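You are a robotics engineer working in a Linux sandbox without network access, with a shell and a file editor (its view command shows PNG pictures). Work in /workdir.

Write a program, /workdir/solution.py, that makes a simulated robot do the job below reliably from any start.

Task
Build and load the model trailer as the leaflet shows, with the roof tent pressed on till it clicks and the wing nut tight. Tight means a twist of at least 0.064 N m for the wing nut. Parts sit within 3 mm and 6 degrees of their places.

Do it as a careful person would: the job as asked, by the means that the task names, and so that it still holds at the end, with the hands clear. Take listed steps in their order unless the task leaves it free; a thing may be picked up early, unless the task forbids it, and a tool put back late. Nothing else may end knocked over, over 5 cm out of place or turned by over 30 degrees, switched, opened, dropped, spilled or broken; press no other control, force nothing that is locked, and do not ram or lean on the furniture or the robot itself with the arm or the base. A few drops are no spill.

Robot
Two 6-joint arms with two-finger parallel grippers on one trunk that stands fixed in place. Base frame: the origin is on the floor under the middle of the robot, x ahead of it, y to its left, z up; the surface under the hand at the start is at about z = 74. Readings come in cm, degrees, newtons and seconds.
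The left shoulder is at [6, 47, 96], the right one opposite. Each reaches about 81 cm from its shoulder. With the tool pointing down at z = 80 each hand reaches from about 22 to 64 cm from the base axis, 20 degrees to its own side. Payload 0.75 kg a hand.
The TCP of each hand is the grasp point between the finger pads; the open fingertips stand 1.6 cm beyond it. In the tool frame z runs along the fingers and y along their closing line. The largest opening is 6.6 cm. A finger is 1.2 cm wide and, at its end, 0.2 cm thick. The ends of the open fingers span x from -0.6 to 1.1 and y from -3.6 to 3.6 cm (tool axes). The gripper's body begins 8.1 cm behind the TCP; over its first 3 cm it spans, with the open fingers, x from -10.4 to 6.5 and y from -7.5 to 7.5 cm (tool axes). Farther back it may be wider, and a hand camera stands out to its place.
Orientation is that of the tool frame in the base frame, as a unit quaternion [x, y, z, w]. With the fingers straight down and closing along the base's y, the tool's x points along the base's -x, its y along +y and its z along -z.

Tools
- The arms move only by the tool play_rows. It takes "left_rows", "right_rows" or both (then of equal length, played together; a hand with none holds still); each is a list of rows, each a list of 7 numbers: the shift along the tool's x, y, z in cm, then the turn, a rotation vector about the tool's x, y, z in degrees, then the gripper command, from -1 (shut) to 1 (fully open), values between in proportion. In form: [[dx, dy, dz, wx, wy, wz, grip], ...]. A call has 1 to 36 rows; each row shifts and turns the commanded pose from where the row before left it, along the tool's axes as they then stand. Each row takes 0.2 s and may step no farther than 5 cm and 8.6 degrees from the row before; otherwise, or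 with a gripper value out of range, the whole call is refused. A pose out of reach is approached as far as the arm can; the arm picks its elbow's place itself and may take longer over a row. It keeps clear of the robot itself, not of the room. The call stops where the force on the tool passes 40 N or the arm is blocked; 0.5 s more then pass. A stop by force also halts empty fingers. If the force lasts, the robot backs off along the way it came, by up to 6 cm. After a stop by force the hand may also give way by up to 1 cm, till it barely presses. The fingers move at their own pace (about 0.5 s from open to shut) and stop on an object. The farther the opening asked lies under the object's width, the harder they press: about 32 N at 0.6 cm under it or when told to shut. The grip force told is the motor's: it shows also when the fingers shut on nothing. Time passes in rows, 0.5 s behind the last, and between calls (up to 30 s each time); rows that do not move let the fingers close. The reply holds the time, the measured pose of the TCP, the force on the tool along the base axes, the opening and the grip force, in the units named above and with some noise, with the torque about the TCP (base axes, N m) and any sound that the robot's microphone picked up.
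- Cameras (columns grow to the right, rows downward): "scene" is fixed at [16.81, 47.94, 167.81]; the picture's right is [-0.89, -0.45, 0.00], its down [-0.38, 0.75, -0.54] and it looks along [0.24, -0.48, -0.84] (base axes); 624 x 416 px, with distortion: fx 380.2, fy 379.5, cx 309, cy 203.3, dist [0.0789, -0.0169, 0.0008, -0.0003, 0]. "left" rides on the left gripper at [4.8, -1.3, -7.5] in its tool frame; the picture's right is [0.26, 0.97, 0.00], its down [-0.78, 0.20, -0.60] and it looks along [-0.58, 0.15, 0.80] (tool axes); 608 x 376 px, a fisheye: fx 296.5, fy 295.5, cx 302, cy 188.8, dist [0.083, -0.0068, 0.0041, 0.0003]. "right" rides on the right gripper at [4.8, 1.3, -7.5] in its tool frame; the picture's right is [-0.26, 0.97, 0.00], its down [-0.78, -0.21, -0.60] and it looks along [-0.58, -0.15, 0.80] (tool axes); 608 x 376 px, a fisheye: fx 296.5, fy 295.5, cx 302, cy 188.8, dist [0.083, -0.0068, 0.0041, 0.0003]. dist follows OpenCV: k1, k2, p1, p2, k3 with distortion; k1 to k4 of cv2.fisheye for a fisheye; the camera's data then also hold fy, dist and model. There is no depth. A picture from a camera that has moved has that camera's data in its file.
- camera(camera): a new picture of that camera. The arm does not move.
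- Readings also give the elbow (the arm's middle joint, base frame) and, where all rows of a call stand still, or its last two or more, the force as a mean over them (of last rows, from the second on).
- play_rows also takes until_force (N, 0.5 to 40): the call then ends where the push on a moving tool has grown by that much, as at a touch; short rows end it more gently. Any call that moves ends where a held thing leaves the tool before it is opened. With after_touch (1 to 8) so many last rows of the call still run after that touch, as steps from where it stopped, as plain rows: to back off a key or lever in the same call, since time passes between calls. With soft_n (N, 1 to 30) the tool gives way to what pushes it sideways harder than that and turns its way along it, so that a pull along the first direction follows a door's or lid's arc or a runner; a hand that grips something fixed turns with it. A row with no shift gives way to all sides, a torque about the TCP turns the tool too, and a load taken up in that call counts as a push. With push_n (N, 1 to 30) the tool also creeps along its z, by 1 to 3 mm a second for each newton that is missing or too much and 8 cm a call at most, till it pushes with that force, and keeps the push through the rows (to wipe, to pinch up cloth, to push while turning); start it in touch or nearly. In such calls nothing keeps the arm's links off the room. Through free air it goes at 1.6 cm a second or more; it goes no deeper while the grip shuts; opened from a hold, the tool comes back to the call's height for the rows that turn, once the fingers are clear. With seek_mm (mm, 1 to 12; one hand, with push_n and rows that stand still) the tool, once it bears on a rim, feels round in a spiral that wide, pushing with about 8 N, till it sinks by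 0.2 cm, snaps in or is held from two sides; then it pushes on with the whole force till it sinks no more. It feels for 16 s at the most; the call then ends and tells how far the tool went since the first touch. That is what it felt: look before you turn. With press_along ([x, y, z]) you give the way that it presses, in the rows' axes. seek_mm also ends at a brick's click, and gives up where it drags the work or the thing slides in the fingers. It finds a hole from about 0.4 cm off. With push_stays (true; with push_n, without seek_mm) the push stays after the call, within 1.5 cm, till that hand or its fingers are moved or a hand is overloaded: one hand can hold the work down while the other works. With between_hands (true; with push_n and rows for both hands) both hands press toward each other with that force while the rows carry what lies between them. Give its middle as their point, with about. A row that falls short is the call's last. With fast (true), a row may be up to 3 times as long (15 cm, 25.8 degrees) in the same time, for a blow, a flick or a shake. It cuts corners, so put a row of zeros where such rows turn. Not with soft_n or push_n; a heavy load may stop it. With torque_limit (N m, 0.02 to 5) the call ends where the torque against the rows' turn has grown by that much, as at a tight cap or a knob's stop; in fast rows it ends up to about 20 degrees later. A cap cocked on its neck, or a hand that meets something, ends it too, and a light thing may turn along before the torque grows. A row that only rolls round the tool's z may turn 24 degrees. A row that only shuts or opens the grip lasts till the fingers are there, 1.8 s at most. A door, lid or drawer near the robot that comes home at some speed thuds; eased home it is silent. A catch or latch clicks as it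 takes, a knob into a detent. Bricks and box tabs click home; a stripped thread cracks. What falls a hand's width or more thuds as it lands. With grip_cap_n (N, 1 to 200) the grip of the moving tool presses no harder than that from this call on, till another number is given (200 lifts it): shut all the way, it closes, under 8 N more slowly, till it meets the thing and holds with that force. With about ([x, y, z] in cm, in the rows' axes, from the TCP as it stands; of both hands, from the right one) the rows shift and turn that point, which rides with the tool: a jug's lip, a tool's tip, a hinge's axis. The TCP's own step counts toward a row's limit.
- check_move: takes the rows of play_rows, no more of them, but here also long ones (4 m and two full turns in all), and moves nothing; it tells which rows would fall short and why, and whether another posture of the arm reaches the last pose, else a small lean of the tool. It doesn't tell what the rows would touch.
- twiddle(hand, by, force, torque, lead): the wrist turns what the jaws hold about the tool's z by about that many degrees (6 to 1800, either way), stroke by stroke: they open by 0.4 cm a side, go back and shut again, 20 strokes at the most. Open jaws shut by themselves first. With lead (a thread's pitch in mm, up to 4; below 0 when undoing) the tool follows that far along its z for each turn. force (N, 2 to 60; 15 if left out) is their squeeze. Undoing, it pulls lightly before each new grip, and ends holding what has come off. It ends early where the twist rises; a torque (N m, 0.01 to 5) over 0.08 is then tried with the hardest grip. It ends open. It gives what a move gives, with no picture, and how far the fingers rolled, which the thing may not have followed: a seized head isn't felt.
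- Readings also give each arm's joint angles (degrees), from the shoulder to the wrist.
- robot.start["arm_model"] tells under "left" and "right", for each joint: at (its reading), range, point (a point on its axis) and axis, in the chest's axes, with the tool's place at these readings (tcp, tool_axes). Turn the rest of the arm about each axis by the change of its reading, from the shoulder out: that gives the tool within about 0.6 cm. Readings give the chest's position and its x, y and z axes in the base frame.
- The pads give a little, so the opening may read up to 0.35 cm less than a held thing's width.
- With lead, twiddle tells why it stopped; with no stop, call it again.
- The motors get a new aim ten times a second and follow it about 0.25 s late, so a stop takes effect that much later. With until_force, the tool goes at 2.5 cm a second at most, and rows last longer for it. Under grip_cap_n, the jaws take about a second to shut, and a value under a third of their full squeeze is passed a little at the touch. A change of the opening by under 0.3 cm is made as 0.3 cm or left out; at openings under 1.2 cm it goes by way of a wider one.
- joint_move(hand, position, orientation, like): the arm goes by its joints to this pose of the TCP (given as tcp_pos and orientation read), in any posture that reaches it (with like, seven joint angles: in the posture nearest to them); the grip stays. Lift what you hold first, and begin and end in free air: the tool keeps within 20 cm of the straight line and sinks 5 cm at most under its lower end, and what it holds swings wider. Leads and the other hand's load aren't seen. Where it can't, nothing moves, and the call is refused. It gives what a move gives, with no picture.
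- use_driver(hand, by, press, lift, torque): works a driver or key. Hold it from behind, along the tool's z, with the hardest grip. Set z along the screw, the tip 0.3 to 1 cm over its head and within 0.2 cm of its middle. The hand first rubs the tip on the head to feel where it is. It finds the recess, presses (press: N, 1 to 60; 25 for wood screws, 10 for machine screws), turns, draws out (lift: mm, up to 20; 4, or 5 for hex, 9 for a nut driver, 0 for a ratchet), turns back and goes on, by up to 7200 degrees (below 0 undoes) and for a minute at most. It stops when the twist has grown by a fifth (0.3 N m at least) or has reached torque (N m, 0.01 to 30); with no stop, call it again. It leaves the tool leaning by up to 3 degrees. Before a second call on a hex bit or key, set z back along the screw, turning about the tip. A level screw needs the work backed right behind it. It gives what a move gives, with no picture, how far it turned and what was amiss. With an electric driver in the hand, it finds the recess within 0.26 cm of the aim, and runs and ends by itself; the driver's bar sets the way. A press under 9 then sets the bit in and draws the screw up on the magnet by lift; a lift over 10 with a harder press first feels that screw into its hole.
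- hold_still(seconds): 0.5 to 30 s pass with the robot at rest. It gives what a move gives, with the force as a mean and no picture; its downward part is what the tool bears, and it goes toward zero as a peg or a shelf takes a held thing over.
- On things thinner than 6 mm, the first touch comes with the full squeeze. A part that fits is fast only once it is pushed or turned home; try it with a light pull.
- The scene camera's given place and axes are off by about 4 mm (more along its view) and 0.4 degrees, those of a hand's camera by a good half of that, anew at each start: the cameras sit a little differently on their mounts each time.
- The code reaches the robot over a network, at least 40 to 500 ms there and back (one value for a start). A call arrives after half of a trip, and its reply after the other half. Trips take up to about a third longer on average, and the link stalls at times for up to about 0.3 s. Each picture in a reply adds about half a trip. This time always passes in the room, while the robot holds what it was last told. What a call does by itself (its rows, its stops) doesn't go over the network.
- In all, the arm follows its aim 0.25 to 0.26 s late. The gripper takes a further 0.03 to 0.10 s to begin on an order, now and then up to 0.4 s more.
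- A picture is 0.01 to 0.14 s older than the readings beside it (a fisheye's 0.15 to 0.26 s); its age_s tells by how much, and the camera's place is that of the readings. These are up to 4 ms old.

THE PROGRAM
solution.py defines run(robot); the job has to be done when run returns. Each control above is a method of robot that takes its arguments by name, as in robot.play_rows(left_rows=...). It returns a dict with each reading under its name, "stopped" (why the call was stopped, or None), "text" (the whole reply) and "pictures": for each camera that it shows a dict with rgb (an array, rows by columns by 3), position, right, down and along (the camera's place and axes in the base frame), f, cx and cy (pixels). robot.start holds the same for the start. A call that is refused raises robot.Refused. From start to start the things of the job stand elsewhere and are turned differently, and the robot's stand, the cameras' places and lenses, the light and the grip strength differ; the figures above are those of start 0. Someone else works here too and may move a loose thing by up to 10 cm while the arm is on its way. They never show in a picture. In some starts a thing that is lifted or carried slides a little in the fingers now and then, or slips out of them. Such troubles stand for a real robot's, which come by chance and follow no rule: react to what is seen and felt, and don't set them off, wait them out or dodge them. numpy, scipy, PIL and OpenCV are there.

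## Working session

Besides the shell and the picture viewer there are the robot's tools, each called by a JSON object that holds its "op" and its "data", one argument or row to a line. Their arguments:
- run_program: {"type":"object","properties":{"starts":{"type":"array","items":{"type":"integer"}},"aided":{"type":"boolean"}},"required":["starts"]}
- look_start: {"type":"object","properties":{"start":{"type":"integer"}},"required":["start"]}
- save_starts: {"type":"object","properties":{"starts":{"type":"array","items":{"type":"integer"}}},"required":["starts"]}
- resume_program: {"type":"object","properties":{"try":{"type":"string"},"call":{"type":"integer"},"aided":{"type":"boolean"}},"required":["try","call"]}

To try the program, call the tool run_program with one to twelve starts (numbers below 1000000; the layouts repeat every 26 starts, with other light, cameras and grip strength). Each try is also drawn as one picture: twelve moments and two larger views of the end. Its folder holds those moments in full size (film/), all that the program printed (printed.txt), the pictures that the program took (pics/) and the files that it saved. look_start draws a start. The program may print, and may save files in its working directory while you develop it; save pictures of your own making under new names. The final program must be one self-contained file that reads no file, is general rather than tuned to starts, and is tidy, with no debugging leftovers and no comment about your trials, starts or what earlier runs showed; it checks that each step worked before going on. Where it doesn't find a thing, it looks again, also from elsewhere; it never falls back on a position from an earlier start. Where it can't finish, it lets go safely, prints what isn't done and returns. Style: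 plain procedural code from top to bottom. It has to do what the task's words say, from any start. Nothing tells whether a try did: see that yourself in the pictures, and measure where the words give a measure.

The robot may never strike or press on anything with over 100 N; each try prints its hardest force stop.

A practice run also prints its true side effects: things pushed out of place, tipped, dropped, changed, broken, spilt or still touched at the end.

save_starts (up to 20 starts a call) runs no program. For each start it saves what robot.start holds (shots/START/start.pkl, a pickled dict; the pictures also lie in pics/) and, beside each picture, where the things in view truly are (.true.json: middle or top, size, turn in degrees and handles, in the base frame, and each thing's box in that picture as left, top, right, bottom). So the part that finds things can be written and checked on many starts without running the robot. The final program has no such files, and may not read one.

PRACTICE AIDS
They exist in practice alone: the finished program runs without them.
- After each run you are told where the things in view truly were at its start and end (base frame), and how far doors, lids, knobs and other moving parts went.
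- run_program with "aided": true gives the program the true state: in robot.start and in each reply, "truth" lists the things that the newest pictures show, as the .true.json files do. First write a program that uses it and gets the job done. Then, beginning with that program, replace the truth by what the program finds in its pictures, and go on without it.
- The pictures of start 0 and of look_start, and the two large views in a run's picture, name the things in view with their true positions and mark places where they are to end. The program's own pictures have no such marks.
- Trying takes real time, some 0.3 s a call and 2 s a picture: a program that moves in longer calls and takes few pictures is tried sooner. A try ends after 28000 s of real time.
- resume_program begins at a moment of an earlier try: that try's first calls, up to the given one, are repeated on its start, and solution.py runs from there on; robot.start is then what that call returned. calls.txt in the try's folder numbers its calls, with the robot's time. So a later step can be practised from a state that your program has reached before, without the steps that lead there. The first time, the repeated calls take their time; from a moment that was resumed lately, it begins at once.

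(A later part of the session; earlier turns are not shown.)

```bash
cd /workdir; cat src/80_steps.py; cat dev/tail.py
```

```text
# ---------------------------------------------------------------------------------------------
# The steps of the job.
# ---------------------------------------------------------------------------------------------
STANDS = [(x, y, yaw) for x in (0, -3, -4.3, -5.2, -5.8, -6.4) for y in (0, -1, -2, -2.8, -3.6, -5)
          for yaw in (10, 5, 0, -10, -20, -26)]
WINGS, WINGS_FREE, WINGS_GRIP = 3.02, 4.2, frame((0, 0, 2.36)) @ turn(2, 90) @ turn(1, 180)
AMPLE_TWIST = 0.13


def reach_costs(job, stands, steps):
    """How hard the places of some steps are to reach with the trailer at each stand."""
    total, space = np.zeros(len(stands)), height_map(job)
    for kind, _, place, _ in steps:
        part, pose = named(job, kind)[0], job["trailer"]["pose"] @ raised(flat(*place), LET_GO.get(kind, 0))
        costs = seat_costs(stands @ flat(*place), part)
        for k in np.flatnonzero(np.isfinite(costs).any((0, 1))):
            costs[..., k] += cramping(job, space, part, pose, k, PLAY_TO_LEAVE)
        total += np.minimum(12, costs[:, 1].min(1) if part["name"] in HOLDERS else costs.min((1, 2)))
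    return total


def best_stand(job, home, steps, later):
    """The free pose near home in which the trailer is easiest to work on, or None if it may stay where it is."""
    here, points = level_trailer(job), job["trailer"]["skin"]
    stands = np.array([here] + [frame((x, y, 0)) @ home @ turn(2, yaw) for x, y, yaw in STANDS])
    costs = reach_costs(job, stands, steps) + 0.3 * reach_costs(job, stands, later)
    costs[1:] += [0.8 + 0.02 * abs(yaw) + 0.5 * (np.hypot(x, y) > 4.8) for x, y, yaw in STANDS]
    space = height_map(job, [thing["name"] for thing in on_trailer(job)])
    shadow = points * (1, 1, 0) + (0, 0, 2.5 - DECK_HEIGHT)
    for k in np.argsort(costs):
        way = [blend(here, stands[k], share) for share in (1, 0.7, 0.4)]
        if k == 0 or all(headroom(space[1], carry(raised(pose, 0.5), points)) > 0
                         and headroom(space[3], carry(pose, shadow)) > 0 for pose in way):
            trace("stand", k and STANDS[k - 1], costs[k], costs[0])
            return stands[k] if k else None


def trailer_grasp(job, stand):
    """A hand, its grasp in the trailer's frame and the width there: at a bracket, later at the near side panel."""
    panels = [thing for thing in named(job, "side") if thing["seat"] is not None and thing["seat"][0, 3] < 0]
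    handle = panels[0] if panels else job["trailer"]
    grasps, space = handle["grasps"], height_map(job, [handle["name"]])
    costs = hold_costs([handle["pose"], stand @ handle["seat"]], handle).sum(0)[1] - grasps["costs"] / 2
    for k in np.argsort(costs)[:np.isfinite(costs).sum()]:
        if clearance(job, space, handle["pose"] @ grasps["poses"][k], finger_points(job, grasps["widths"][k] + 0.9)) > 1:
            return "right", handle["seat"] @ grasps["poses"][k], grasps["widths"][k]
    return None


def draw_trailer(job, stand):
    """Slides the trailer over the board to a stand."""
    trailer = job["trailer"]
    for attempt in range(4):
        distance, angle = gap(level_trailer(job), stand)
        grip = trailer_grasp(job, stand)
        trace("DRAW", distance, angle, to_twist(inverse(stand) @ trailer["pose"]), grip and grip[1][:3, 3], grip and 180 - tilt_of(grip[1]))
        if grip is None or (distance < 0.6 + 0.2 * attempt and angle < 3 + attempt):
            return
        hand, grasp, width = grip
        job["arms"][hand]["opening"] = WIDE_OPEN
        travel(job, hand, reachable(hand, backed_clear(job, height_map(job), trailer["pose"] @ grasp, 9)))
        if not sight_trailer(job, look(job, hand), "trailer", 0.4):
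            search_trailer(job, hand)
            continue
        set_opening(job, hand, width + 0.9)
        glide(job, hand, backed(trailer["pose"] @ grasp, 3.2), 1.5)
        if not (sight_trailer(job, look(job, hand), "trailer", 0.1) and close_on(job, hand, trailer["pose"] @ grasp, width)):
            continue
        hold = inverse(tool_pose(job, hand)) @ level_trailer(job)
        goal = stand @ inverse(hold)
        glide(job, hand, goal, 0.7, free=False)
        short = (goal @ inverse(tool_pose(job, hand)) @ stand)
        trace("  short", to_twist(inverse(stand) @ tool_pose(job, hand) @ hold), job["reply"][hand + "_wrist_force"])
        if gap(short, stand)[0] < 1.5:
            glide(job, hand, flat(*short[:2, 3], stand[2, 3], yaw_of(short)) @ inverse(hold), 0.7, free=False)
        trace("  drawn", to_twist(inverse(stand) @ tool_pose(job, hand) @ hold), job["arms"][hand]["width"], job["reply"][hand + "_wrist_force"])
        move_trailer(job, tool_pose(job, hand) @ hold)
        glide(job, hand, tool_pose(job, hand), free=False)
        set_opening(job, hand, width + 0.8)
        withdraw(job, hand, 10)
        if not sight_trailer(job, look(job, hand), "trailer", 0.8):
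            search_trailer(job, hand)


def roll(job, hand, angle, step, **options):
    """Rolls the tool about its own axis. False if that was stopped."""
    aim, count = job["arms"][hand]["aim"], int(abs(angle) / step) + 1
    return play(job, hand, [aim @ turn(2, angle * (k + 1) / count) for k in range(count)], **options)


def tighten(job, hand, friction):
    """Turns the nut on by small steps. True once its twist is ample, or it pries the fingers round."""
    arm, twists = job["arms"][hand], []
    for _ in range(14):
        play(job, hand, [arm["aim"] @ turn(2, 1.5)] * 3)
        twists.append(job["reply"][hand + "_torque"][2] - friction)
        trace("  twist", twists[-1], arm["width"], arm["read"][5])
        if len(twists) > 1 and (np.mean(twists[-2:]) > AMPLE_TWIST or arm["width"] < arm["held"] - 0.06):
            return True
    return False


def screw_down(job, hand, place):
    """Runs the held nut down the stud by half turns and tightens it. False if it doesn't come tight."""
    arm, trailer = job["arms"][hand], job["trailer"]
    nut, frictions, tight = arm["load"], [], False
    roll(job, hand, 150 - arm["read"][5], 8)
    for _ in range(18):
        nut["pose"], arm["load"] = held_pose(job, hand), None
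        frictions.append(job["reply"][hand + "_torque"][2])
        set_opening(job, hand, WINGS_FREE)
        if tight:
            break
        half_turns = np.floor((arm["read"][5] + 150) / 180)
        roll(job, hand, -180 * half_turns, 8)
        view = look(job, hand)
        sight_trailer(job, view, "rack", 0.1)
        seen = sight(job, view, nut, 0.12, 3)
        local = inverse(trailer["pose"] @ place) @ nut["pose"]
        trace("  stroke", seen, local[:3, 3], arm["read"][5], frictions[-1], job["reply"]["time"])
        if np.hypot(*local[:2, 3]) > 0.45 or not -0.4 < local[2, 3] < 1.1:
            break
        axis = trailer["pose"] @ place @ flat(*local[:2, 3] / 2, np.clip(local[2, 3], 0.05, 0.6), yaw_of(local))
        grasp = min((axis @ turn(2, flip) @ WINGS_GRIP for flip in (0, 180)), key=lambda pose: gap(pose, view["tool"])[1])
        settle(job, hand, grasp, 0.1, 2)
        set_opening(job, hand, 0)
        trace("   regrip", arm["width"], to_twist(inverse(grasp) @ tool_pose(job, hand)))
        if abs(arm["width"] - WINGS) > 0.35:
            set_opening(job, hand, WINGS_FREE)
            break
        arm.update(hold=inverse(tool_pose(job, hand)) @ axis, held=arm["width"])
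        if not roll(job, hand, 150 - arm["read"][5], 6, torque_limit=0.06):
            tight = tighten(job, hand, np.clip(np.median(frictions), 0, 0.1))
    withdraw(job, hand)
    return tight


def seated(job, hand, part, seat, carrier):
    """Looks whether a part that the hand has just left sits at its seat, and notes it if so."""
    trailer = job["trailer"]
    for view in chain([look(job, hand)], views_round(job, hand, carry(trailer["pose"], seat[:3, 3]), 17)):
        if not sight_trailer(job, view, carrier, 0.2):
            continue
        part["pose"] = trailer["pose"] @ seat
        if not sight(job, view, part, 0.15, 2):
            continue
        aside, high = misses(part, part["pose"], trailer["pose"] @ seat)
        trace("  seated?", aside, high, to_twist(inverse(trailer["pose"] @ seat) @ part["pose"]))
        if aside < 0.28 and high < 0.28:
            part["seat"] = seat
        if part["seat"] is not None or max(aside, high) > 0.45:
            break
    return part["seat"] is not None


def fit_part(job, kind, carrier, place, depth):
    """Brings a part of this kind to its place. False if that can't be done."""
    trailer, place = job["trailer"], flat(*place)
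    loose = [part for part in named(job, kind) if part["seat"] is None]
    part = min(loose, key=lambda part: np.inf if part["pose"] is None else gap(part["pose"], trailer["pose"] @ place)[0])
    for _ in range(10):
        if part["pose"] is None and not search(job, part):
            return False
        move = plan_move(job, part, level_trailer(job) @ place)
        if move is None:
            trace("NO PLAN", part["name"])
            return False
        hand, arm = move["hand"], job["arms"][move["hand"]]
        seat = raised(inverse(level_trailer(job)) @ move["goal"], -LET_GO.get(kind, 0))
        trace("MOVE", part["name"], hand, move["last"], move["cost"], move["width"], "lean", 180 - tilt_of(part["pose"] @ move["grasp"]), 180 - tilt_of(move["goal"] @ move["grasp"]), move["grasp"][:3, 3], move["goal"][:3, 3], job["reply"]["time"])
        if not take(job, part, move):
            continue
        if not move["last"]:
            if not set_down(job, hand, move["goal"]):
                search(job, part)
            continue
        if kind == "nut":
            seat = min(likenesses(part, place), key=lambda seat: abs(arm_joints(hand, trailer["pose"] @ seat @ move["grasp"])[5] + 135))
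        if not insert(job, hand, seat, carrier, depth):
            trace("INSERT FAILED")
            if not (holding(job, hand) and set_down(job, hand, arm["source"])):
                search(job, part)
            part["failed"].append((hand, move["grasp"]))
            continue
        if kind != "nut":
            let_go(job, hand, PLAY_TO_LEAVE)
        elif screw_down(job, hand, place):
            seat = place @ turn(2, yaw_of(inverse(trailer["pose"] @ place) @ part["pose"]))
        else:
            continue
        if seated(job, hand, part, seat, carrier):
            return True
        trace("NOT SEATED")
    return False


# ---- development harness (not part of the final program) ----
import pickle as _pickle, time as _time, traceback as _traceback
np.set_printoptions(suppress=True, linewidth=220, precision=2)
_state = {"calls": 0, "t0": _time.time(), "robot": 0.0}


_trace_file = open("trace.txt", "a")


def trace(*items):
    print(f"[{_state['calls']}]", *(f"{x:.2f}" if isinstance(x, (float, np.floating)) else x for x in items), flush=True, file=_trace_file)


def _slim(reply):
    out = dict(reply)
    out["pictures"] = {k: {a: b for a, b in p.items() if a != "rgb"} for k, p in (reply.get("pictures") or {}).items()}
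    return out


class _Log:
    def __init__(self, robot):
        self.robot, self.start, self.Refused = robot, robot.start, robot.Refused
        self.file = open("log.pkl", "wb")
        _pickle.dump(("start", {}, _slim(robot.start)), self.file)

    def __getattr__(self, name):
        def call(**arguments):
            t = _time.time()
            reply = getattr(self.robot, name)(**arguments)
            _state["robot"] += _time.time() - t
            _state["calls"] += 1
            _pickle.dump((name, arguments, {**_slim(reply), "real": _time.time() - t}), self.file)
            self.file.flush()
            if reply["stopped"] or "out of reach" in reply["text"] or "ound" in reply["text"].replace("round", ""):
                trace("NOTE", name, [line for line in reply["text"].split("\n") if not line.startswith(("left", "right", "chest", "time"))])
            return reply
        return call


def shown(view, shape, fit, label):
    with open("fits.pkl", "ab") as f:
        _pickle.dump({"call": _state["calls"], "label": label, "by": view["by"], "camera": view["camera"], "tool": view["tool"], "width": view["width"],
                      "pose": fit["pose"], "match": fit["match"], "count": fit["count"],
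                      "things": {t["name"]: (t["pose"], t["seat"]) for t in _state["job"]["things"]}}, f)


_new_job = new_job


def new_job(robot):
    _state["job"] = _new_job(robot)
    return _state["job"]


def checkpoint(job, label):
    kept = {k: v for k, v in job.items() if k not in ("robot", "gripper", "things", "board", "trailer", "reply")}
    kept["arms"] = {h: {**a, "load": a["load"] and a["load"]["name"]} for h, a in job["arms"].items()}
    kept["poses"] = {t["name"]: (t["pose"], t["seat"]) for t in job["things"]}
    kept["label"] = label
    with open(f"ck_{_state['calls']}.pkl", "wb") as f:
        _pickle.dump(kept, f)
    trace("CHECKPOINT", label, "time", job["reply"]["time"], "real", _time.time() - _state["t0"])


_run = run


def run(robot):
    print("began", _time.strftime("%H:%M:%S"))
    try:
        _run(_Log(robot))
    except Exception:
        print(_traceback.format_exc()[-400:]); trace(_traceback.format_exc())
    print("ended", _time.strftime("%H:%M:%S"), "calls", _state["calls"], "real", round(_time.time() - _state["t0"]), "in robot", round(_state["robot"]), "cpu", round(_time.process_time()))


def resumed(robot, run, call):
    """the job as it stood after this call of an earlier try"""
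    import glob
    d = "/workdir/runs/" + run
    log = []
    with open(d + "/log.pkl", "rb") as f:
        while True:
            try: log.append(_pickle.load(f))
            except EOFError: break
    n = max(k for k in (int(p.split("_")[-1][:-4]) for p in glob.glob(d + "/ck_*.pkl")) if k <= call)
    kept = _pickle.load(open(f"{d}/ck_{n}.pkl", "rb"))
    global measure_mount
    measure_mount, start = lambda *a: None, robot.start
    robot.start = {**log[0][2]}
    job = new_job(robot)
    robot.start = start
    poses = kept.pop("poses")
    job.update(kept)
    for t in job["things"]:
        t["pose"], t["seat"] = poses[t["name"]]
    for a in job["arms"].values():
        a["load"] = a["load"] and next(t for t in job["things"] if t["name"] == a["load"])
    for name, k, reply in log[1:call + 1]:
        if name != "camera":
            job["reply"] = reply
    for name, k, reply in log[n + 1:call + 1]:
        if name != "camera":
            for h in HANDS:
                for row in k.get(h + "_rows", []):
                    job["arms"][h]["aim"] = job["arms"][h]["aim"] @ from_twist(np.array(row[:6]))
                    job["arms"][h]["opening"] = 3.3 * (row[6] + 1)
            note_reply(job, reply)
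    if call > n:
        with open(d + "/fits.pkl", "rb") as f:
            while True:
                try: fit = _pickle.load(f)
                except EOFError: break
                if n < fit["call"] <= call:
                    for t in job["things"]:
                        t["pose"], t["seat"] = fit["things"][t["name"]]
                        if fit["label"] == "load " + t["name"]:
                            job["arms"][fit["by"]].update(load=t, hold=inverse(fit["tool"]) @ fit["pose"], held=fit["width"], parked=False)
                    job["arms"][fit["by"]]["parked"] = False
    return job
```

```bash
cd /workdir; cat src/55_find.py
```

```text
# ---------------------------------------------------------------------------------------------
# Finding things.
# ---------------------------------------------------------------------------------------------
FOUND, SURELY_FOUND, GRID = 0.4, 0.7, 0.3
ROUND = ("bottle", "wheel")
GREY, GREEN = ((0, 0), (0.05, -0.12)), ((-0.04, -0.25), (-0.02, -0.6))
TINTS = {  # the palest and the fullest look of each part's colour, as log(red / green) and log(blue / green)
    "tank": ((-0.2, 0.17), (-0.65, 0.48)), "can": ((0.35, -0.04), (1.2, -0.2)), "chest": ((0.18, -0.7), (0.32, -1.8)),
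    "bottle": ((0.42, -0.65), (0.75, -1.35)), "mudguard": GREEN, "side": GREEN, "end": GREEN,
    "cooler": ((0, 0), (0.08, -0.17)), "wheel": GREY, "rack": GREY, "hoop": ((0, 0), (0.2, -0.35)),
    "tent": ((0.08, -0.25), (0.25, -0.7)), "nut": ((0.12, -0.4), (0.5, -1.2))}
LIGHTNESS = {"cooler": (0.15, 9), "wheel": (-9, -0.8), "rack": (-9, -0.8), "nut": (-1.1, 9)}
ON_SIDE, ON_END, UPSIDE_DOWN = turn(0, 90), turn(1, 90), turn(0, 180)
OTHER_RESTS = {"tank": (ON_SIDE, ON_END), "cooler": (ON_SIDE, ON_END, UPSIDE_DOWN), "chest": (ON_SIDE, ON_END),
               "can": (ON_SIDE, ON_END), "bottle": (ON_SIDE,), "mudguard": (ON_SIDE, UPSIDE_DOWN), "side": (ON_SIDE,),
               "end": (ON_SIDE,), "hoop": (ON_SIDE,), "rack": (), "wheel": (ON_SIDE,), "tent": (ON_SIDE, UPSIDE_DOWN),
               "nut": (ON_SIDE, UPSIDE_DOWN)}


def colours_of(view):
    """For each pixel log(red / green), log(blue / green), and its lightness against the usual one."""
    if "colours" not in view:
        logs = np.log(cv2.blur(view["lens"]["rgb"], (3, 3)) + np.float32(6))
        usual = np.percentile(logs[::4, ::4, 1], 70)
        view["colours"] = np.dstack([logs[..., ::2] - logs[..., 1:2], logs[..., 1] - usual]).astype(np.float32)
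    return view["colours"]


def suits(colours, kind):
    """How well colours suit a kind of part, washed out by glare or not."""
    chroma, (pale, full) = colours[..., :2], np.array(TINTS[kind], np.float32)
    share = np.clip((chroma - pale) @ (full - pale) / ((full - pale) @ (full - pale)), 0, 1)
    tint = np.exp(-((chroma - pale - share[..., None] * (full - pale)) ** 2).sum(-1) / (2 * 0.08**2))
    if kind == "nut":
        tint = np.maximum(tint, np.clip(8 * colours[..., 2] - 1.5, 0, 1))
    dark, light = LIGHTNESS.get(kind, (-9, 9))
    return tint * np.clip(1 - 3.5 * np.maximum(dark - colours[..., 2], colours[..., 2] - light), 0.1, 1)


def surface_pixels(view, thing, pose, others):
    """Pixels that the thing would fill."""
    points = thing["skin"][np.random.default_rng(0).permutation(len(thing["skin"]))[:60]]
    points = carry(pose, 0.9 * points + 0.1 * points.mean(0))
    pixels = to_pixels(view["lens"], carry(inverse(view["camera"]), points))
    return pixels[in_picture(view, pixels) & ~hidden(points, view["camera"][:3, 3], [*view["hand"], *others])]


def rough_poses(view, thing, guesses, radius, keep, others=()):
    """Slides each guess over the table, up to radius each way, and gives those that best meet the picture."""
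    found, tint = [], suits(colours_of(view), thing["kind"]) if thing["kind"] in TINTS else None
    for guess in guesses:
        index = visible_edges(view, thing["shape"], guess, others)
        if len(index) < 12:
            continue
        index = index[np.random.default_rng(0).permutation(len(index))[:200]]
        pixels, normals, weights, motion = project_edges(view, thing["shape"], guess, index)
        motion = motion[:, :, :3] @ guess[:2, :3].T
        width = np.clip(np.ptp(pixels, axis=0).max() / 24, 1.2, 3)
        steps = np.arange(-radius, radius + 1e-6, max(radius / 14, 0.85 * width / np.abs(motion).max((1, 2)).mean()))
        shifts = np.stack(np.meshgrid(steps, steps), -1).reshape(-1, 2)
        scores = nearness(view, pixels, normals, motion, shifts, width) @ weights / (weights.sum() + 3)
        if tint is not None:
            at = (surface_pixels(view, thing, guess, others) + (shifts @ motion.mean(0).T)[:, None]).astype(int)
            scores *= 0.2 + tint.take(at[..., 1] * tint.shape[1] + at[..., 0], mode="clip").sum(1) / (at.shape[1] + 1)
        found.append((scores.max(), frame((*shifts[scores.argmax()], 0)) @ guess))
    best = []
    for score, pose in sorted(found, key=lambda entry: -entry[0]):
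        if len(best) < keep and all(np.dot(gap(pose, other), (1, 0.07)) > 1 for _, other in best):
            best.append((score, pose))
    return best


def on_trailer(job):
    return [thing for thing in job["things"] if thing["seat"] is not None]


def move_trailer(job, pose):
    for thing in on_trailer(job):
        thing["pose"] = pose @ thing["seat"]


def loaded_trailer(job):
    return joined([(thing["shape"], thing["seat"]) for thing in on_trailer(job)])


def find_large(view, shape, middle, reach, others):
    """The best fit of a large level shape within reach of a pose, or None."""
    steps = np.arange(-reach, reach + 1, 5)
    guesses = [frame((x, y, 0)) @ middle @ turn(2, yaw) for x in steps for y in steps for yaw in (-6, -2, 2, 6)]
    fits = [fit_pose(view, shape, pose, wrist_doubt(view, pose, 0.6, 2.5) + spread(1, 1, 0.1, 0.1, 0.1, 3), others)
            for _, pose in rough_poses(view, {"kind": None, "shape": shape}, guesses, 3.5, 3, others)]
    trace("  large", [(round(fit["match"], 2), round(fit["count"])) for fit in fits])
    fits = [fit for fit in fits if fit["match"] > 0.55 and fit["count"] > 150]
    return max(fits, key=lambda fit: fit["match"], default=None)


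def ground_height(job, points):
    """The height of the board or table under each point."""
    board = job["board"]["pose"]
    on_board = (np.abs(carry(inverse(board), points)[..., :2]) < BOARD_HALF).all(-1)
    return board[2, 3] - BOARD_THICK * ~on_board


def rested(job, thing, pose):
    """The pose, raised or lowered until the thing touches the board or table."""
    points = carry(pose, thing["skin"])
    return raised(pose, (ground_height(job, points) - points[:, 2]).max())


def rest_guesses(job, thing, spot, rest):
    """Ways in which a thing may lie at a spot on one of its sides, also leaning on the board's edge."""
    middle, size = thing["skin"].mean(0), np.ptp(thing["skin"], axis=0).max()
    board = job["board"]["pose"]
    local = carry(inverse(board), (*spot, 0))[:2]
    beyond = np.abs(local) - BOARD_HALF
    outward = yaw_of(board) + (90 * np.sign(local[1]) if beyond[1] > beyond[0] else 180 * (local[0] < 0))
    tilts = (0, min(18, 70 / size)) if -1.5 < beyond.max() < size / 2 + 1.5 else (0,)
    upright = rest[2, 2] > 0.9
    span = 1 if upright and thing["kind"] in ROUND else 180 if abs(rest[2, 2]) > 0.9 and thing["kind"] != "rack" else 360
    return [rested(job, thing, flat(*spot, 0, outward) @ turn(1, tilt) @ turn(2, yaw) @ rest @ frame(-middle))
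            for tilt in tilts for yaw in np.arange(0, span, np.clip(90 / size, 6, 20))]


def table_grid(job):
    """Points over the board and the table round it, about as high as the middles of loose parts."""
    x, y = np.meshgrid(np.arange(-22.5, 34, GRID), np.arange(-54, 54, GRID), indexing="ij")
    return np.stack([x, y, np.full(x.shape, 0.4)], -1)


def grid_edges(view, grid, pixels):
    """How strong an edge shows at each cell's pixel. On the board's rim only edges that cross it count."""
    gx, gy = view["gx"] / view["floor"], view["gy"] / view["floor"]
    tensor = np.dstack([(gx * gx).sum(2), 2 * (gx * gy).sum(2), (gy * gy).sum(2)])
    tensor = cv2.blur(tensor / np.maximum(40, tensor[..., :1] + tensor[..., 2:]), (3, 3))
    xx, xy, yy = cv2.remap(tensor, pixels, None, cv2.INTER_LINEAR).transpose(2, 0, 1)
    edges, beyond = xx + yy, np.abs(grid[..., :2]) - BOARD_HALF
    for axis in (0, 1):
        x, y = unit(np.gradient(pixels, axis=axis)).transpose(2, 0, 1)
        on_rim = (np.abs(beyond[..., 1 - axis]) < 0.8) & (beyond[..., axis] < 0.8)
        edges = np.where(on_rim, xx * x * x + xy * x * y + yy * y * y, edges)
    return np.clip(1.1 * edges - 0.1, 0, 1).astype(np.float32)


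def from_above(job, view):
    """A view's colours and edges on the table's grid, and how well it shows each cell."""
    if "above" not in view:
        grid, back = table_grid(job), inverse(view["camera"])
        free = np.ones(view["gx"].shape[:2], np.uint8)
        for shape, pose, _ in view["hand"]:
            for solid in shape["solids"]:
                local = carry(back @ pose, (solid[:, None] + solid[::2]).reshape(-1, 3) / 2)
                cv2.fillConvexPoly(free, cv2.convexHull(to_pixels(view["lens"], local).astype(np.int32)), 0)
        local = carry(back @ job["board"]["pose"], grid)
        pixels, ranges = to_pixels(view["lens"], local).astype(np.float32), np.linalg.norm(local, axis=2)
        steep = (view["camera"][2, 3] - job["board"]["pose"][2, 3]) / ranges
        free = cv2.remap(cv2.erode(free, np.ones((9, 9), np.uint8)), pixels, None, cv2.INTER_NEAREST)
        view["above"] = (cv2.remap(colours_of(view), pixels, None, cv2.INTER_LINEAR), grid_edges(view, grid, pixels),
                         (free * (local[..., 2] > 1) * steep**3 * 30 / np.maximum(ranges, 20)).astype(np.float32))
    return view["above"]


def spot_scores(job, thing, views):
    """For each cell of the grid, how much the views show of the thing's colour with edges that nothing known explains."""
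    grid, back = table_grid(job), inverse(job["board"]["pose"])
    solids = [carry(back @ pose, solid) for shape, pose, _ in blockers(job, thing) for solid in shape["solids"]]
    total, weight = 0, 0.3
    for view in views:
        colours, edges, share = from_above(job, view)
        eye, free = carry(back, view["camera"][:3, 3]), np.ones(share.shape, np.uint8)
        for solid in solids[1:]:
            cast = eye + (solid - eye) * (eye[2] - grid[0, 0, 2]) / np.maximum(eye[2] - solid[:, 2:], 2)
            cv2.fillConvexPoly(free, cv2.convexHull(((cast - grid[0, 0])[:, 1::-1] / GRID).astype(np.int32)), 0)
        free = cv2.erode(free, np.ones((5, 5), np.uint8)) * (share > 0)
        evidence = suits(colours, thing["kind"]) * np.minimum(1, 4 * cv2.blur(edges * free, (7, 7)))
        total, weight = total + share * free * evidence, weight + share * free
    size = np.ptp(thing["skin"], axis=0).max()
    scores = cv2.GaussianBlur((total / weight).astype(np.float32), (0, 0), min(1.4, 0.25 * size) / GRID)
    length = int(3 * size / GRID)
    return scores - np.maximum(cv2.blur(scores, (length, 1)), cv2.blur(scores, (1, length)))


def likely_spots(job, thing, views):
    """The best spots for a thing. The nut, being much like wood in colour, gets more of them."""
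    scores, grid, spots = spot_scores(job, thing, views), carry(job["board"]["pose"], table_grid(job)), []
    least, count = max(0.015, 0.15 * scores.max()), 12 if thing["kind"] == "nut" else 3
    while len(spots) < count and scores.max() > least:
        spots.append(grid[np.unravel_index(scores.argmax(), scores.shape)])
        scores[np.linalg.norm(grid - spots[-1], axis=2) < 3] = 0
    return spots


def agree(job, thing, pose, doubt, views):
    """Fits a pose to several views in turn. Gives a score of how well they bear it out, and the pose."""
    hits, edges, tints, others = 0, 6, [0.5], blockers(job, thing)
    for view in views:
        slack = wrist_doubt(view, pose, 0.1, 0.25)
        fit = fit_pose(view, thing["shape"], pose, doubt + slack, others)
        if fit["count"] == 0:
            continue
        hits, edges = hits + fit["count"] / (1 + 0.015 * fit["strayed"] ** 2), edges + fit["count"] / fit["match"]
        at = surface_pixels(view, thing, fit["pose"], others).astype(int)
        tints += list(suits(colours_of(view)[at[:, 1], at[:, 0]], thing["kind"]))
        info = np.linalg.inv(np.linalg.inv(fit["info"] / 4 + 1e-4 * np.eye(6)) + slack)
        doubt = np.linalg.inv(np.linalg.inv(doubt) + info)
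        pose = pose @ from_twist(doubt @ info @ to_twist(inverse(pose) @ fit["pose"]))
        if hits < 0.4 * (edges - 6):
            break
    return hits / edges * min(1, 0.6 + np.mean(tints)), pose


def best_views(job, thing, point, views, count):
    """The views that show the space round a point best."""
    cloud = point + 1.5 * unit(np.random.default_rng(0).normal(size=(30, 3))) * (1, 1, 0.2)
    scores = []
    for view in views:
        local = carry(inverse(view["camera"]), cloud)
        shown = in_picture(view, to_pixels(view["lens"], local), 8) & (local[:, 2] > 1)
        shown &= ~hidden(cloud, view["camera"][:3, 3], view["hand"] + blockers(job, thing))
        distance = np.linalg.norm(local[0])
        scores.append(shown.mean() ** 2 * 30 / max(18, distance) * (view["camera"][2, 3] - point[2]) / distance)
    return [views[k] for k in np.argsort(scores)[::-1][:count] if scores[k] > 0.2]


def doubt_about(thing, pose, shift, angle):
    """The doubt about a thing that rests somewhere, given for shifts along the table and turns on it."""
    middle = frame(carry(pose, thing["skin"].mean(0)))
    return spinless(thing, seen_from(pose, middle, spread(shift, shift, 0.6 * shift, 0.7 * angle, 0.7 * angle, angle)))


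def spinless(thing, doubt):
    """The doubt, less any turn of a round thing about its own axis."""
    keep = np.diag([1, 1, 1, 1, 1, 0.01 if thing["kind"] in ROUND else 1])
    return keep @ doubt @ keep


def locate(job, thing, views, spots):
    """Searches the views for a loose thing at some spots. Gives a score and its pose, or None for that."""
    best, others, radius = (FOUND, None), blockers(job, thing), 0.6 + 0.35 * np.ptp(thing["skin"], axis=0).max()
    for rests, count in (([np.eye(4)], len(spots)), (OTHER_RESTS[thing["kind"]], 4)):
        for spot in spots[:count]:
            near = best_views(job, thing, spot, views, 3)
            guesses = [guess for rest in rests for guess in rest_guesses(job, thing, spot[:2], rest)]
            for _, pose in rough_poses(near[0], thing, guesses, radius, 3, others) if near else ():
                pose = rested(job, thing, pose)
                score, pose = agree(job, thing, pose, doubt_about(thing, pose, 0.35, 7), near)
                score -= 0.2 * max(0, abs(rested(job, thing, pose)[2, 3] - pose[2, 3]) - 0.3) + 0.04 * (1 - pose[2, 2])
                trace("   try", thing["name"], pose[2, :3], len(near), score, to_twist(inverse(job["board"]["pose"]) @ pose))
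                best = max(best, (score, pose), key=lambda entry: entry[0])
                if score < 0.3:
                    break
            if best[0] > SURELY_FOUND:
                return best
    return best


SURVEY = (  # hand, what to look at, a point on it, distance, and the tool's yaw, lean and bearing of lean
    ("right", "trailer", (0, 0, 0), 25, 0, 0, 0), ("right", "trailer", (0, -2, 0), 21, -60, 30, 0),
    ("right", "board", (-12, -30, 0), 27, -90, 30, 90), ("right", "trailer", (0, -2, 0), 21, 90, 20, 90),
    ("right", "board", (6, -38, 0), 28, 90, 30, -90), ("right", "board", (-8, -42, 0), 27, 120, 30, -60),
    ("right", "trailer", (0, 0, 0), 21, 160, 25, 0),
    ("left", "trailer", (0, 11, 0), 27, -50, 15, -50), ("left", "trailer", (0, 13, 0), 21, -130, 35, -30),
    ("left", "board", (-12, 40, 0), 27, -120, 30, 60), ("left", "board", (-12, 30, 0), 30, -90, 30, 90),
    ("left", "board", (6, 44, 0), 27, -90, 15, 90), ("left", "board", (-12, 22, 0), 30, 0, 15, 180),
    ("left", "trailer", (0, 14, 0), 21, 40, 30, -70), ("left", "board", (0, 22, 0), 30, 90, 30, -90),
    ("left", "board", (18, 38, 0), 27, 130, 30, -50), ("left", "board", (16, 26, 0), 27, 130, 30, -30))
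HOLDERS = {"side 1": (-12.5, -10.05, 1.33, 90), "side 2": (-12.5, 10.95, 1.33, 90), "end 1": (-13, -27.55, 1.33, 90),
           "end 2": (-8, -27.55, 1.33, 90), "hoop 1": (-3, -25.54, 1.33, 90), "hoop 2": (1.8, -25.54, 1.33, 90),
           "rack 1": (10.53, -29.05, 1.08, 0)}
SEARCH_ORDER = ("tank", "chest", "can", "bottle", "mudguard", "wheel", "cooler", "tent", "side", "end", "hoop", "rack", "nut")


def sightings_in(job, view, shapes, known, slack):
    """Sightings of the trailer and the board: known ones are fitted near their poses, others searched for."""
    out = []
    for name, shape in shapes.items():
        pose = job[name]["pose"]
        others = [(shapes[other], job[other]["pose"], 0.1) for other in known if other != name]
        if name in known:
            doubt = wrist_doubt(view, pose, slack, 2.3 * slack) + spread(slack, slack, 0.05, 0.1, 0.1, slack)
            fit = fit_pose(view, shape, pose, doubt, others)
        else:
            fit = find_large(view, shape, pose, 5, others) if known or name == "trailer" else None
        trace("  sighting", name, *((fit["match"], fit["count"], fit["strayed"], to_twist(inverse(pose) @ fit["pose"])) if fit else ()))
        if fit and fit["match"] > 0.5 and fit["count"] > 60:
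            out.append(sighting(view, name, fit))
    return out


def survey(job):
    """Looks over the table with both hands and calibrates the arms by it. Gives the views, or None."""
    board, trailer = job["board"], job["trailer"]
    board["pose"] = find_board(job["robot"].start["pictures"]["scene"], TABLE_HEIGHT + BOARD_THICK)
    trailer["pose"] = raised(board["pose"], DECK_HEIGHT)
    stock = [(thing["shape"], flat(*HOLDERS[thing["name"]])) for thing in job["things"] if thing["name"] in HOLDERS]
    shapes = {"trailer": trailer["shape"], "board": joined([(board["shape"], np.eye(4)), *stock])}
    views, sightings = [], []
    for hand, name, point, distance, *bearing in SURVEY:
        pose = look_pose(job, hand, carry(job[name]["pose"], point), distance, *bearing, lowest=TABLE_HEIGHT + 16)
        if pose is None or not travel(job, hand, pose):
            continue
        views.append(take_view(job, hand))
        count = sum(view["by"] == hand and seen == "trailer" for view, seen, _, _ in sightings)
        known = {seen for _, seen, _, _ in sightings} if count else set()
        sightings += sightings_in(job, views[-1], shapes, known, 0.7 / max(1, count))
        calibrate(job, sightings)
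        trace("survey", hand, [name for other, name, _, _ in sightings if other is views[-1]], job["arms"][hand]["offsets"], to_twist(board["pose"]), to_twist(inverse(board["pose"]) @ trailer["pose"]))
    if len({(view["by"], seen) for view, seen, _, _ in sightings}) < 4:
        return None
    sightings = [found for view in views for found in sightings_in(job, aim_view(job, view), shapes, shapes, 0.12)]
    calibrate(job, sightings)
    trace("calibrated", len(sightings), *(arm["offsets"] for arm in job["arms"].values()), to_twist(board["pose"]), to_twist(inverse(board["pose"]) @ trailer["pose"]))
    return [aim_view(job, view) for view in views]


def find_parts(job, views):
    """Checks that the holders hold their parts, and searches the views for all other parts."""
    held = [thing for thing in job["things"] if thing["name"] in HOLDERS]
    for part in held:
        part["pose"] = job["board"]["pose"] @ flat(*HOLDERS[part["name"]])
    for part in held:
        near = best_views(job, part, carry(part["pose"], part["skin"].mean(0)), views, 3)
        poses = [part["pose"] @ turn(2, yaw) for yaw in (0, 180)[:1 + (part["kind"] == "rack")]]
        fits = [agree(job, part, pose, doubt_about(part, pose, 0.15, 1.2), near) for pose in poses]
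        score, pose = max(fits, key=lambda fit: fit[0])
        trace("holder", part["name"], score, to_twist(inverse(poses[0]) @ pose))
        part["pose"] = pose if score > FOUND else None
    for kind in SEARCH_ORDER:
        for part in job["things"]:
            if part["kind"] == kind and part["pose"] is None:
                score, part["pose"] = locate(job, part, views, likely_spots(job, part, views))
                trace("found", part["name"], score, part["pose"] is not None and to_twist(part["pose"]))
```

```bash
cd /workdir; cat dev/lib.py dev/st.py dev/d2.py dev/ov.py dev/ins.py dev/plan5.py; ls runs | tail -50; df -h . | tail -1
```

```text
"""all source sections in one namespace, with the file names kept for tracebacks"""
import glob as _g, os as _o
for _f in sorted(_g.glob('/workdir/src/*.py')):
    if _o.path.basename(_f) < _o.environ.get('UPTO','99'): exec(compile(open(_f).read(),_f,'exec'))
np.set_printoptions(suppress=True,linewidth=200,precision=2)
def draw(view,items,scale=2,g=.6,others=()):
    im=np.ascontiguousarray((255*(view['lens']['rgb']/255.)**g).astype(np.uint8)[:,:,::-1])
    im=cv2.resize(im,None,fx=scale,fy=scale,interpolation=cv2.INTER_CUBIC)
    for shape,pose,*rest in items:
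        idx=visible_edges(view,shape,pose,others)
        if not len(idx): continue
        px,n,w,m=project_edges(view,shape,pose,idx);pl,cl=edge_peaks(view,px,n,6)
        hit=((np.abs(pl)<1)*np.minimum(1,3*cl)).max(1)
        for p,nn,h in zip(px,n,hit):
            t=np.array([nn[1],-nn[0]])*1.2;a=((p+.5)*scale-.5-t)*16;b=((p+.5)*scale-.5+t)*16
            cv2.line(im,tuple(a.astype(int)),tuple(b.astype(int)),rest[0] if rest else (0,255,0) if h>.5 else (255,0,255),1,cv2.LINE_AA,4)
    return im
def crop(im,view,shape,pose,n=380,scale=2,pad=12):
    px=to_pixels(view['lens'],carry(inverse(view['camera'])@pose,shape['points']))
    px=px[in_picture(view,px,0)]
    if not len(px): return np.zeros((n,n,3),np.uint8)
    c=(px.min(0)+px.max(0))/2;h=(px.max(0)-px.min(0)).max()/2+pad;s=n/2/h/scale
    return cv2.warpAffine(im,np.array([[s,0,n/2-c[0]*scale*s],[0,s,n/2-c[1]*scale*s]]),(n,n),flags=cv2.INTER_AREA if s<1 else cv2.INTER_LINEAR)
def label(im,t):
    cv2.putText(im,str(t),(4,16),0,.5,(0,0,0),3);cv2.putText(im,str(t),(4,16),0,.5,(0,255,255),1);return im
def tile(ims,cols,out='/workdir/v/a.png'):
    h=max(i.shape[0] for i in ims);w=max(i.shape[1] for i in ims)
    ims=[np.pad(i,((0,h-i.shape[0]+2),(0,w-i.shape[1]+2),(0,0))) for i in ims]
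    while len(ims)%cols:ims.append(ims[0]*0)
    cv2.imwrite(out,np.vstack([np.hstack(ims[i:i+cols]) for i in range(0,len(ims),cols)]))
import pickle, time, json
def trace(*items): print(*(f"{x:.2f}" if isinstance(x,(float,np.floating)) else x for x in items))
def checkpoint(*a): pass
def shown(*a): pass
_PIC={}
def load_log(run):
    out=[];d=(_g.glob(f'/workdir/runs/{run}') or _g.glob(f'/workdir/runs/{run}*'))[0]
    with open(d+'/log.pkl','rb') as f:
        while True:
            try: out.append(pickle.load(f))
            except EOFError: break
    numbers=sorted({int(_o.path.basename(p).split('_')[0]) for p in _g.glob(d+'/pics/*.png')})
    calls=[i for i,e in enumerate(out) if e[2]['pictures']]
    _PIC[d]=dict(zip(calls[::-1],numbers[::-1])) if len(calls)!=len(numbers) else dict(zip(calls,numbers))
    return d,out
def with_pictures(d,n,reply):
    reply=dict(reply);reply['pictures']={k:{**p,'rgb':cv2.imread(f'{d}/pics/{_PIC[d][n]:03d}_{k}.png')[:,:,::-1].copy()} for k,p in reply['pictures'].items()}
    return reply
class Replay:
    """feeds the replies of a logged try back to the code"""
    class Refused(Exception): pass
    class Done(Exception): pass
    def __init__(s,run,n=0):
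        s.d,s.log=load_log(run);s.n=n;s.start=with_pictures(s.d,0,s.log[0][2])
    def __getattr__(s,name):
        def call(**k):
            s.n+=1
            if s.n>=len(s.log) or s.log[s.n][0]!=name: raise s.Done(s.n)
            return with_pictures(s.d,s.n,s.log[s.n][2])
        return call
def survey_of(run):
    """job and views of a logged survey"""
    d,L=load_log(run);ck=sorted(_g.glob(d+'/ck_*.pkl'),key=lambda f:int(f.split('_')[-1][:-4]))[0]
    old=pickle.load(open(ck,'rb'));n=int(ck.split('_')[-1][:-4])
    job=new_job(Replay(run));job['arms']=old['arms'];job['board']['pose']=old['board']['pose'];job['trailer']['pose']=old['trailer']['pose']
    views=[];last=None
    for i,(name,k,r) in enumerate(L[:n+1]):
        if name=='camera':
            h=k['camera'];p=with_pictures(d,i,r)['pictures'][h]
            views.append(aim_view(job,{**make_view(p,None),'by':h,'read':read_joints(last,h),'width':last[h+'_gripper_width']}))
        else: last=r
    return job,views
KIND={'model water tank':'tank','model cool box':'cooler','model tool chest':'chest','model gas bottle':'bottle','model fuel can':'can','model mudguard':'mudguard','long side panel':'side','short end panel':'end','rack hoop':'hoop','roof rack':'rack','trailer spare wheel':'wheel'}
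def truth_of(start):
    T={}
    for c in ['scene','left','right']:
        for t in json.load(open(f'/workdir/shots/{start%26}/pics/000_{c}.true.json'))['things']: T[(t['name'],tuple(t['centre']))]={**t,'kind':KIND[t['name']]}
    return list(T.values())
def truth_pose(t,shape):
    low,high=np.vstack(shape['solids']).min(0),np.vstack(shape['solids']).max(0)
    swap=(t['size'][0]>t['size'][1])!=(high[0]-low[0]>high[1]-low[1])
    return flat(*t['centre'],t['yaw']+90*swap)@frame(-(low+high)/2)
STARTS11=[1,6,8,10,11,14,15,16,17,21,23,25]
def scatter(x,y,c,xl=None,yl=None,title='',size=(300,260)):
    x,y=np.array(x,float),np.array(y,float);xl=xl or (x.min(),x.max()+1e-6);yl=yl or tuple(np.percentile(y,(0.5,99.5))+np.array((-.05,.05)))
    im=np.full((size[1],size[0],3),255,np.uint8);X=lambda v:int((v-xl[0])/(xl[1]-xl[0])*(size[0]-1));Y=lambda v:int((yl[1]-v)/(yl[1]-yl[0])*(size[1]-1))
    st=min([s for s in (.05,.1,.2,.5,1,2,5,10,20,50) if (yl[1]-yl[0])/s<9] or [100])
    for v in np.arange(np.ceil(yl[0]/st)*st,yl[1],st):
        cv2.line(im,(0,Y(v)),(size[0],Y(v)),(220,220,220));cv2.putText(im,f'{v:.2f}',(0,Y(v)),0,.33,(0,0,0))
    for a,b,k in zip(x,y,np.broadcast_to(c,x.shape)): cv2.circle(im,(X(a),Y(b)),1,(0,0,255) if k>0 else (255,0,0) if k<0 else (0,150,0),-1)
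    cv2.putText(im,f'{title} [{xl[0]:.1f},{xl[1]:.1f}]',(50,12),0,.4,(0,0,0));return im
from lib import *
def job_at(run,call=10**9):
    """job at the last checkpoint <= call, with later sightings"""
    d,L=load_log(run)
    n=max(k for k in (int(p.split('_')[-1][:-4]) for p in _g.glob(d+'/ck_*.pkl')) if k<=call)
    kept=pickle.load(open(f'{d}/ck_{n}.pkl','rb'))
    global measure_mount
    import lib
    old=lib.measure_mount;lib.measure_mount=lambda *a:None
    class R: start=L[0][2]
    job=lib.new_job(R);lib.measure_mount=old
    poses=kept.pop('poses');job.update(kept)
    for t in job['things']: t['pose'],t['seat']=poses[t['name']]
    if call>n and _o.path.exists(d+'/fits.pkl'):
        with open(d+'/fits.pkl','rb') as f:
            while True:
                try: fit=pickle.load(f)
                except EOFError: break
                if n<fit['call']<=call:
                    for t in job['things']: t['pose'],t['seat']=fit['things'][t['name']]
    return job
import glob as _g, os as _o
def thing(job,name): return next(t for t in job['things'] if t['name']==name)
def top(job,out='/workdir/v/a.png',extra=()):
    h=height_map(job)[0];im=cv2.applyColorMap(np.clip((h-73.5)*22,0,255).astype(np.uint8),cv2.COLORMAP_TURBO)
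    for pts,c in extra:
        for p in pts: cv2.circle(im,tuple(np.round((p[1::-1]-MAP_CORNER[::-1])/CELL).astype(int)),1,c,-1)
    im=im[50:750,150:1350][::-1,::-1].copy()
    if out: cv2.imwrite(out,im)
    return im
from st import *
def lean_of(m): return np.degrees(np.arccos(-m[2,2]))
for run,name,step,call in (('020_start32','mudguard 1',0,999),('020_start42','mudguard 1',0,999),('020_start46','mudguard 2',1,999),('020_start49','cooler 1',3,999),('020_start43','mudguard 2',1,124),('020_start40','chest 1',4,999)):
    job=job_at(run,call);part=thing(job,name)
    if '40' in run: part['pose']=from_twist(np.array([40.45,-8.24,74.75,5.38,-0.39,-178.25]))
    for lev in (0,1):
        if lev: move_trailer(job,level_trailer(job))
        t=time.process_time();m=plan_move(job,part,level_trailer(job)@flat(*STEPS[step][2]))
        print(run,lev,m and (m['hand'],m['last'],round(m['cost'],2),m['width'],m['grasp'][:3,3],lean_of(part['pose']@m['grasp']).round(),m['goal'][:3,3]),round(time.process_time()-t,1))
from st import *
import sys,lib
def fits_of(run):
    d,L=load_log(run);out=[]
    with open(d+'/fits.pkl','rb') as f:
        while True:
            try: out.append(pickle.load(f))
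            except EOFError: break
    return d,L,out
def view_of(job,d,L,fit):
    p=with_pictures(d,fit['call'],L[fit['call']][2])['pictures'][fit['by']]
    v=make_view(p,fit['camera']);v['tool']=fit['tool'];v['by']=fit['by'];v['width']=fit['width']
    v['hand']=[(job['gripper']['fingers'][s],fit['tool']@frame((0,s*fit['width']/2,0)),0.1) for s in SIDES]
    return v
if __name__=='__main__':
    run=sys.argv[1];d,L,F=fits_of(run);job=job_at(run,40);ims=[];sc=int(sys.argv[3]) if len(sys.argv)>3 else 3
    box=eval(sys.argv[4]) if len(sys.argv)>4 else (0,0,608,376)
    for c in eval(sys.argv[2]):
        fs=[f for f in F if f['call']==c];v=view_of(job,d,L,fs[0]);items=[]
        for t in job['things']: t['pose'],t['seat']=fs[-1]['things'][t['name']]
        for f in fs:
            if f['label']=='trailer': items.append((loaded_trailer(job),f['pose']))
            else: items.append((thing(job,f['label'].split(' ',1)[1])['shape'],f['pose'],(0,255,255)))
        im=draw(v,items,sc,others=[(i[0],i[1],-0.02) for i in items])
        ims.append(label(im[box[1]*sc:box[3]*sc,box[0]*sc:box[2]*sc].copy(),c))
    tile(ims,int(sys.argv[5]) if len(sys.argv)>5 else 1)
import re,glob,sys,numpy as np
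np.set_printoptions(suppress=True,precision=2,linewidth=200)
def vecs(l): return [np.array([float(x) for x in v.replace(',',' ').split()]) for v in re.findall(r'\[([^\]]*)\]',l)[1:]]
rows={}
for f in sorted(glob.glob(f'/workdir/runs/{sys.argv[1]}*/trace.txt')):
    s=f.split('start')[1].split('/')[0];cur=None;n={}
    for l in open(f):
        if 'CHECKPOINT' in l: step=int(l.split()[2])
        if ' MOVE ' in l: w=l.split();cur=w[2];hand=w[4]
        if '  ready ' in l: rows.setdefault((step,cur),{}).setdefault(s,[]).append({'ready':vecs(l)[0],'hand':hand,'call':int(l[1:l.index(']')])});a=rows[step,cur][s][-1]
        if '  entered ' in l: a['entered']=vecs(l)[0]
        if '  lowered ' in l: a['lowered']=vecs(l)[0]
        if '  in? ' in l: a['in']=vecs(l)[0]
        if 'MISSED' in l: a['miss']=1
for k,v in sorted(rows.items()):
    print(k,' '.join(f"{s}{t[0]['hand'][0]}:{len(t)}" for s,t in v.items()))
    if len(sys.argv)>2 and k[0] in eval(sys.argv[2]):
        for s,t in v.items():
            for a in t: print('   ',s,a['call'],'MISS' if 'miss' in a else 'ok  ',*(f"{key} {a[key][[0,1,2,5]]}" for key in ('ready','entered','lowered','in') if key in a))
from lib import *
import sys,lib
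lib.trace=lambda *a:None
def load(s):
    lib.measure_mount=lambda *a:None
    job=new_job(Replay('019_start0'));d=pickle.load(open(f'/workdir/dev/all_{s}.pkl','rb'));job['arms']=d['arms']
    for t in job['things']: t['pose']=d['poses'][t['name']]
    job['home']=job['trailer']['pose']
    return job
def lean_of(m): return np.degrees(np.arccos(-m[2,2]))
if __name__=='__main__':
  for s in eval(sys.argv[1]):
    job=load(s);t0=time.process_time();home=job['home'];out=[]
    for n,(kind,base,pl,depth) in enumerate(STEPS):
        if n in STAGES:
            st=best_stand(job,home,STEPS[n:STAGES[n]],STEPS[STAGES[n]:])
            if st is not None:
                g=trailer_grasp(job,st);d=st[:2,3]-home[:2,3]
                out.append(f"<{d[0]:.1f},{d[1]:.1f},{yaw_of(st)-yaw_of(home):.0f} "+(f"{lean_of(g[1]):.0f}>" if g else 'NOGRIP>'));move_trailer(job,st)
        place=job['trailer']['pose']@flat(*pl)
        part=min([t for t in named(job,kind) if t['seat'] is None],key=lambda t:99 if t['pose'] is None else np.linalg.norm(t['pose'][:3,3]-place[:3,3]))
        r=kind[:4]
        for k in range(4):
            if part['pose'] is None: r+=' UNSEEN';break
            m=plan_move(job,part,place)
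            if m is None: r+=' NONE';break
            r+=f" {m['hand'][0].upper()}{lean_of(part['pose']@m['grasp']):.0f}>{lean_of(m['goal']@m['grasp']):.0f}"
            if m['last']: r+=f"({m['cost']:.1f})";break
            part['pose']=m['goal']
        part['seat']=flat(*pl);part['pose']=place;out.append(r)
    print(s,job['board']['pose'][:2,3].round(),f'{time.process_time()-t0:.0f}s',' | '.join(out),flush=True)
012_start12
012_start16
012_start17
012_start2
012_start20
012_start22
012_start25
012_start5
012_start7
012_start8
013_start2
013_start20
013_start7
013_start8
014_start14
014_start18
014_start2
014_start7
015_start18
015_start2
016_start18
016_start2
017_start7
018_start7
019_start0
019_start13
019_start15
019_start18
019_start19
019_start24
019_start3
019_start4
019_start6
019_start9
020_start27
020_start31
020_start32
020_start33
020_start36
020_start40
020_start42
020_start43
020_start46
020_start47
020_start49
020_start52
021_start0
021_start17
022_start27
022_start36
/dev/vda        252G  3.6G   78G   5% /
```

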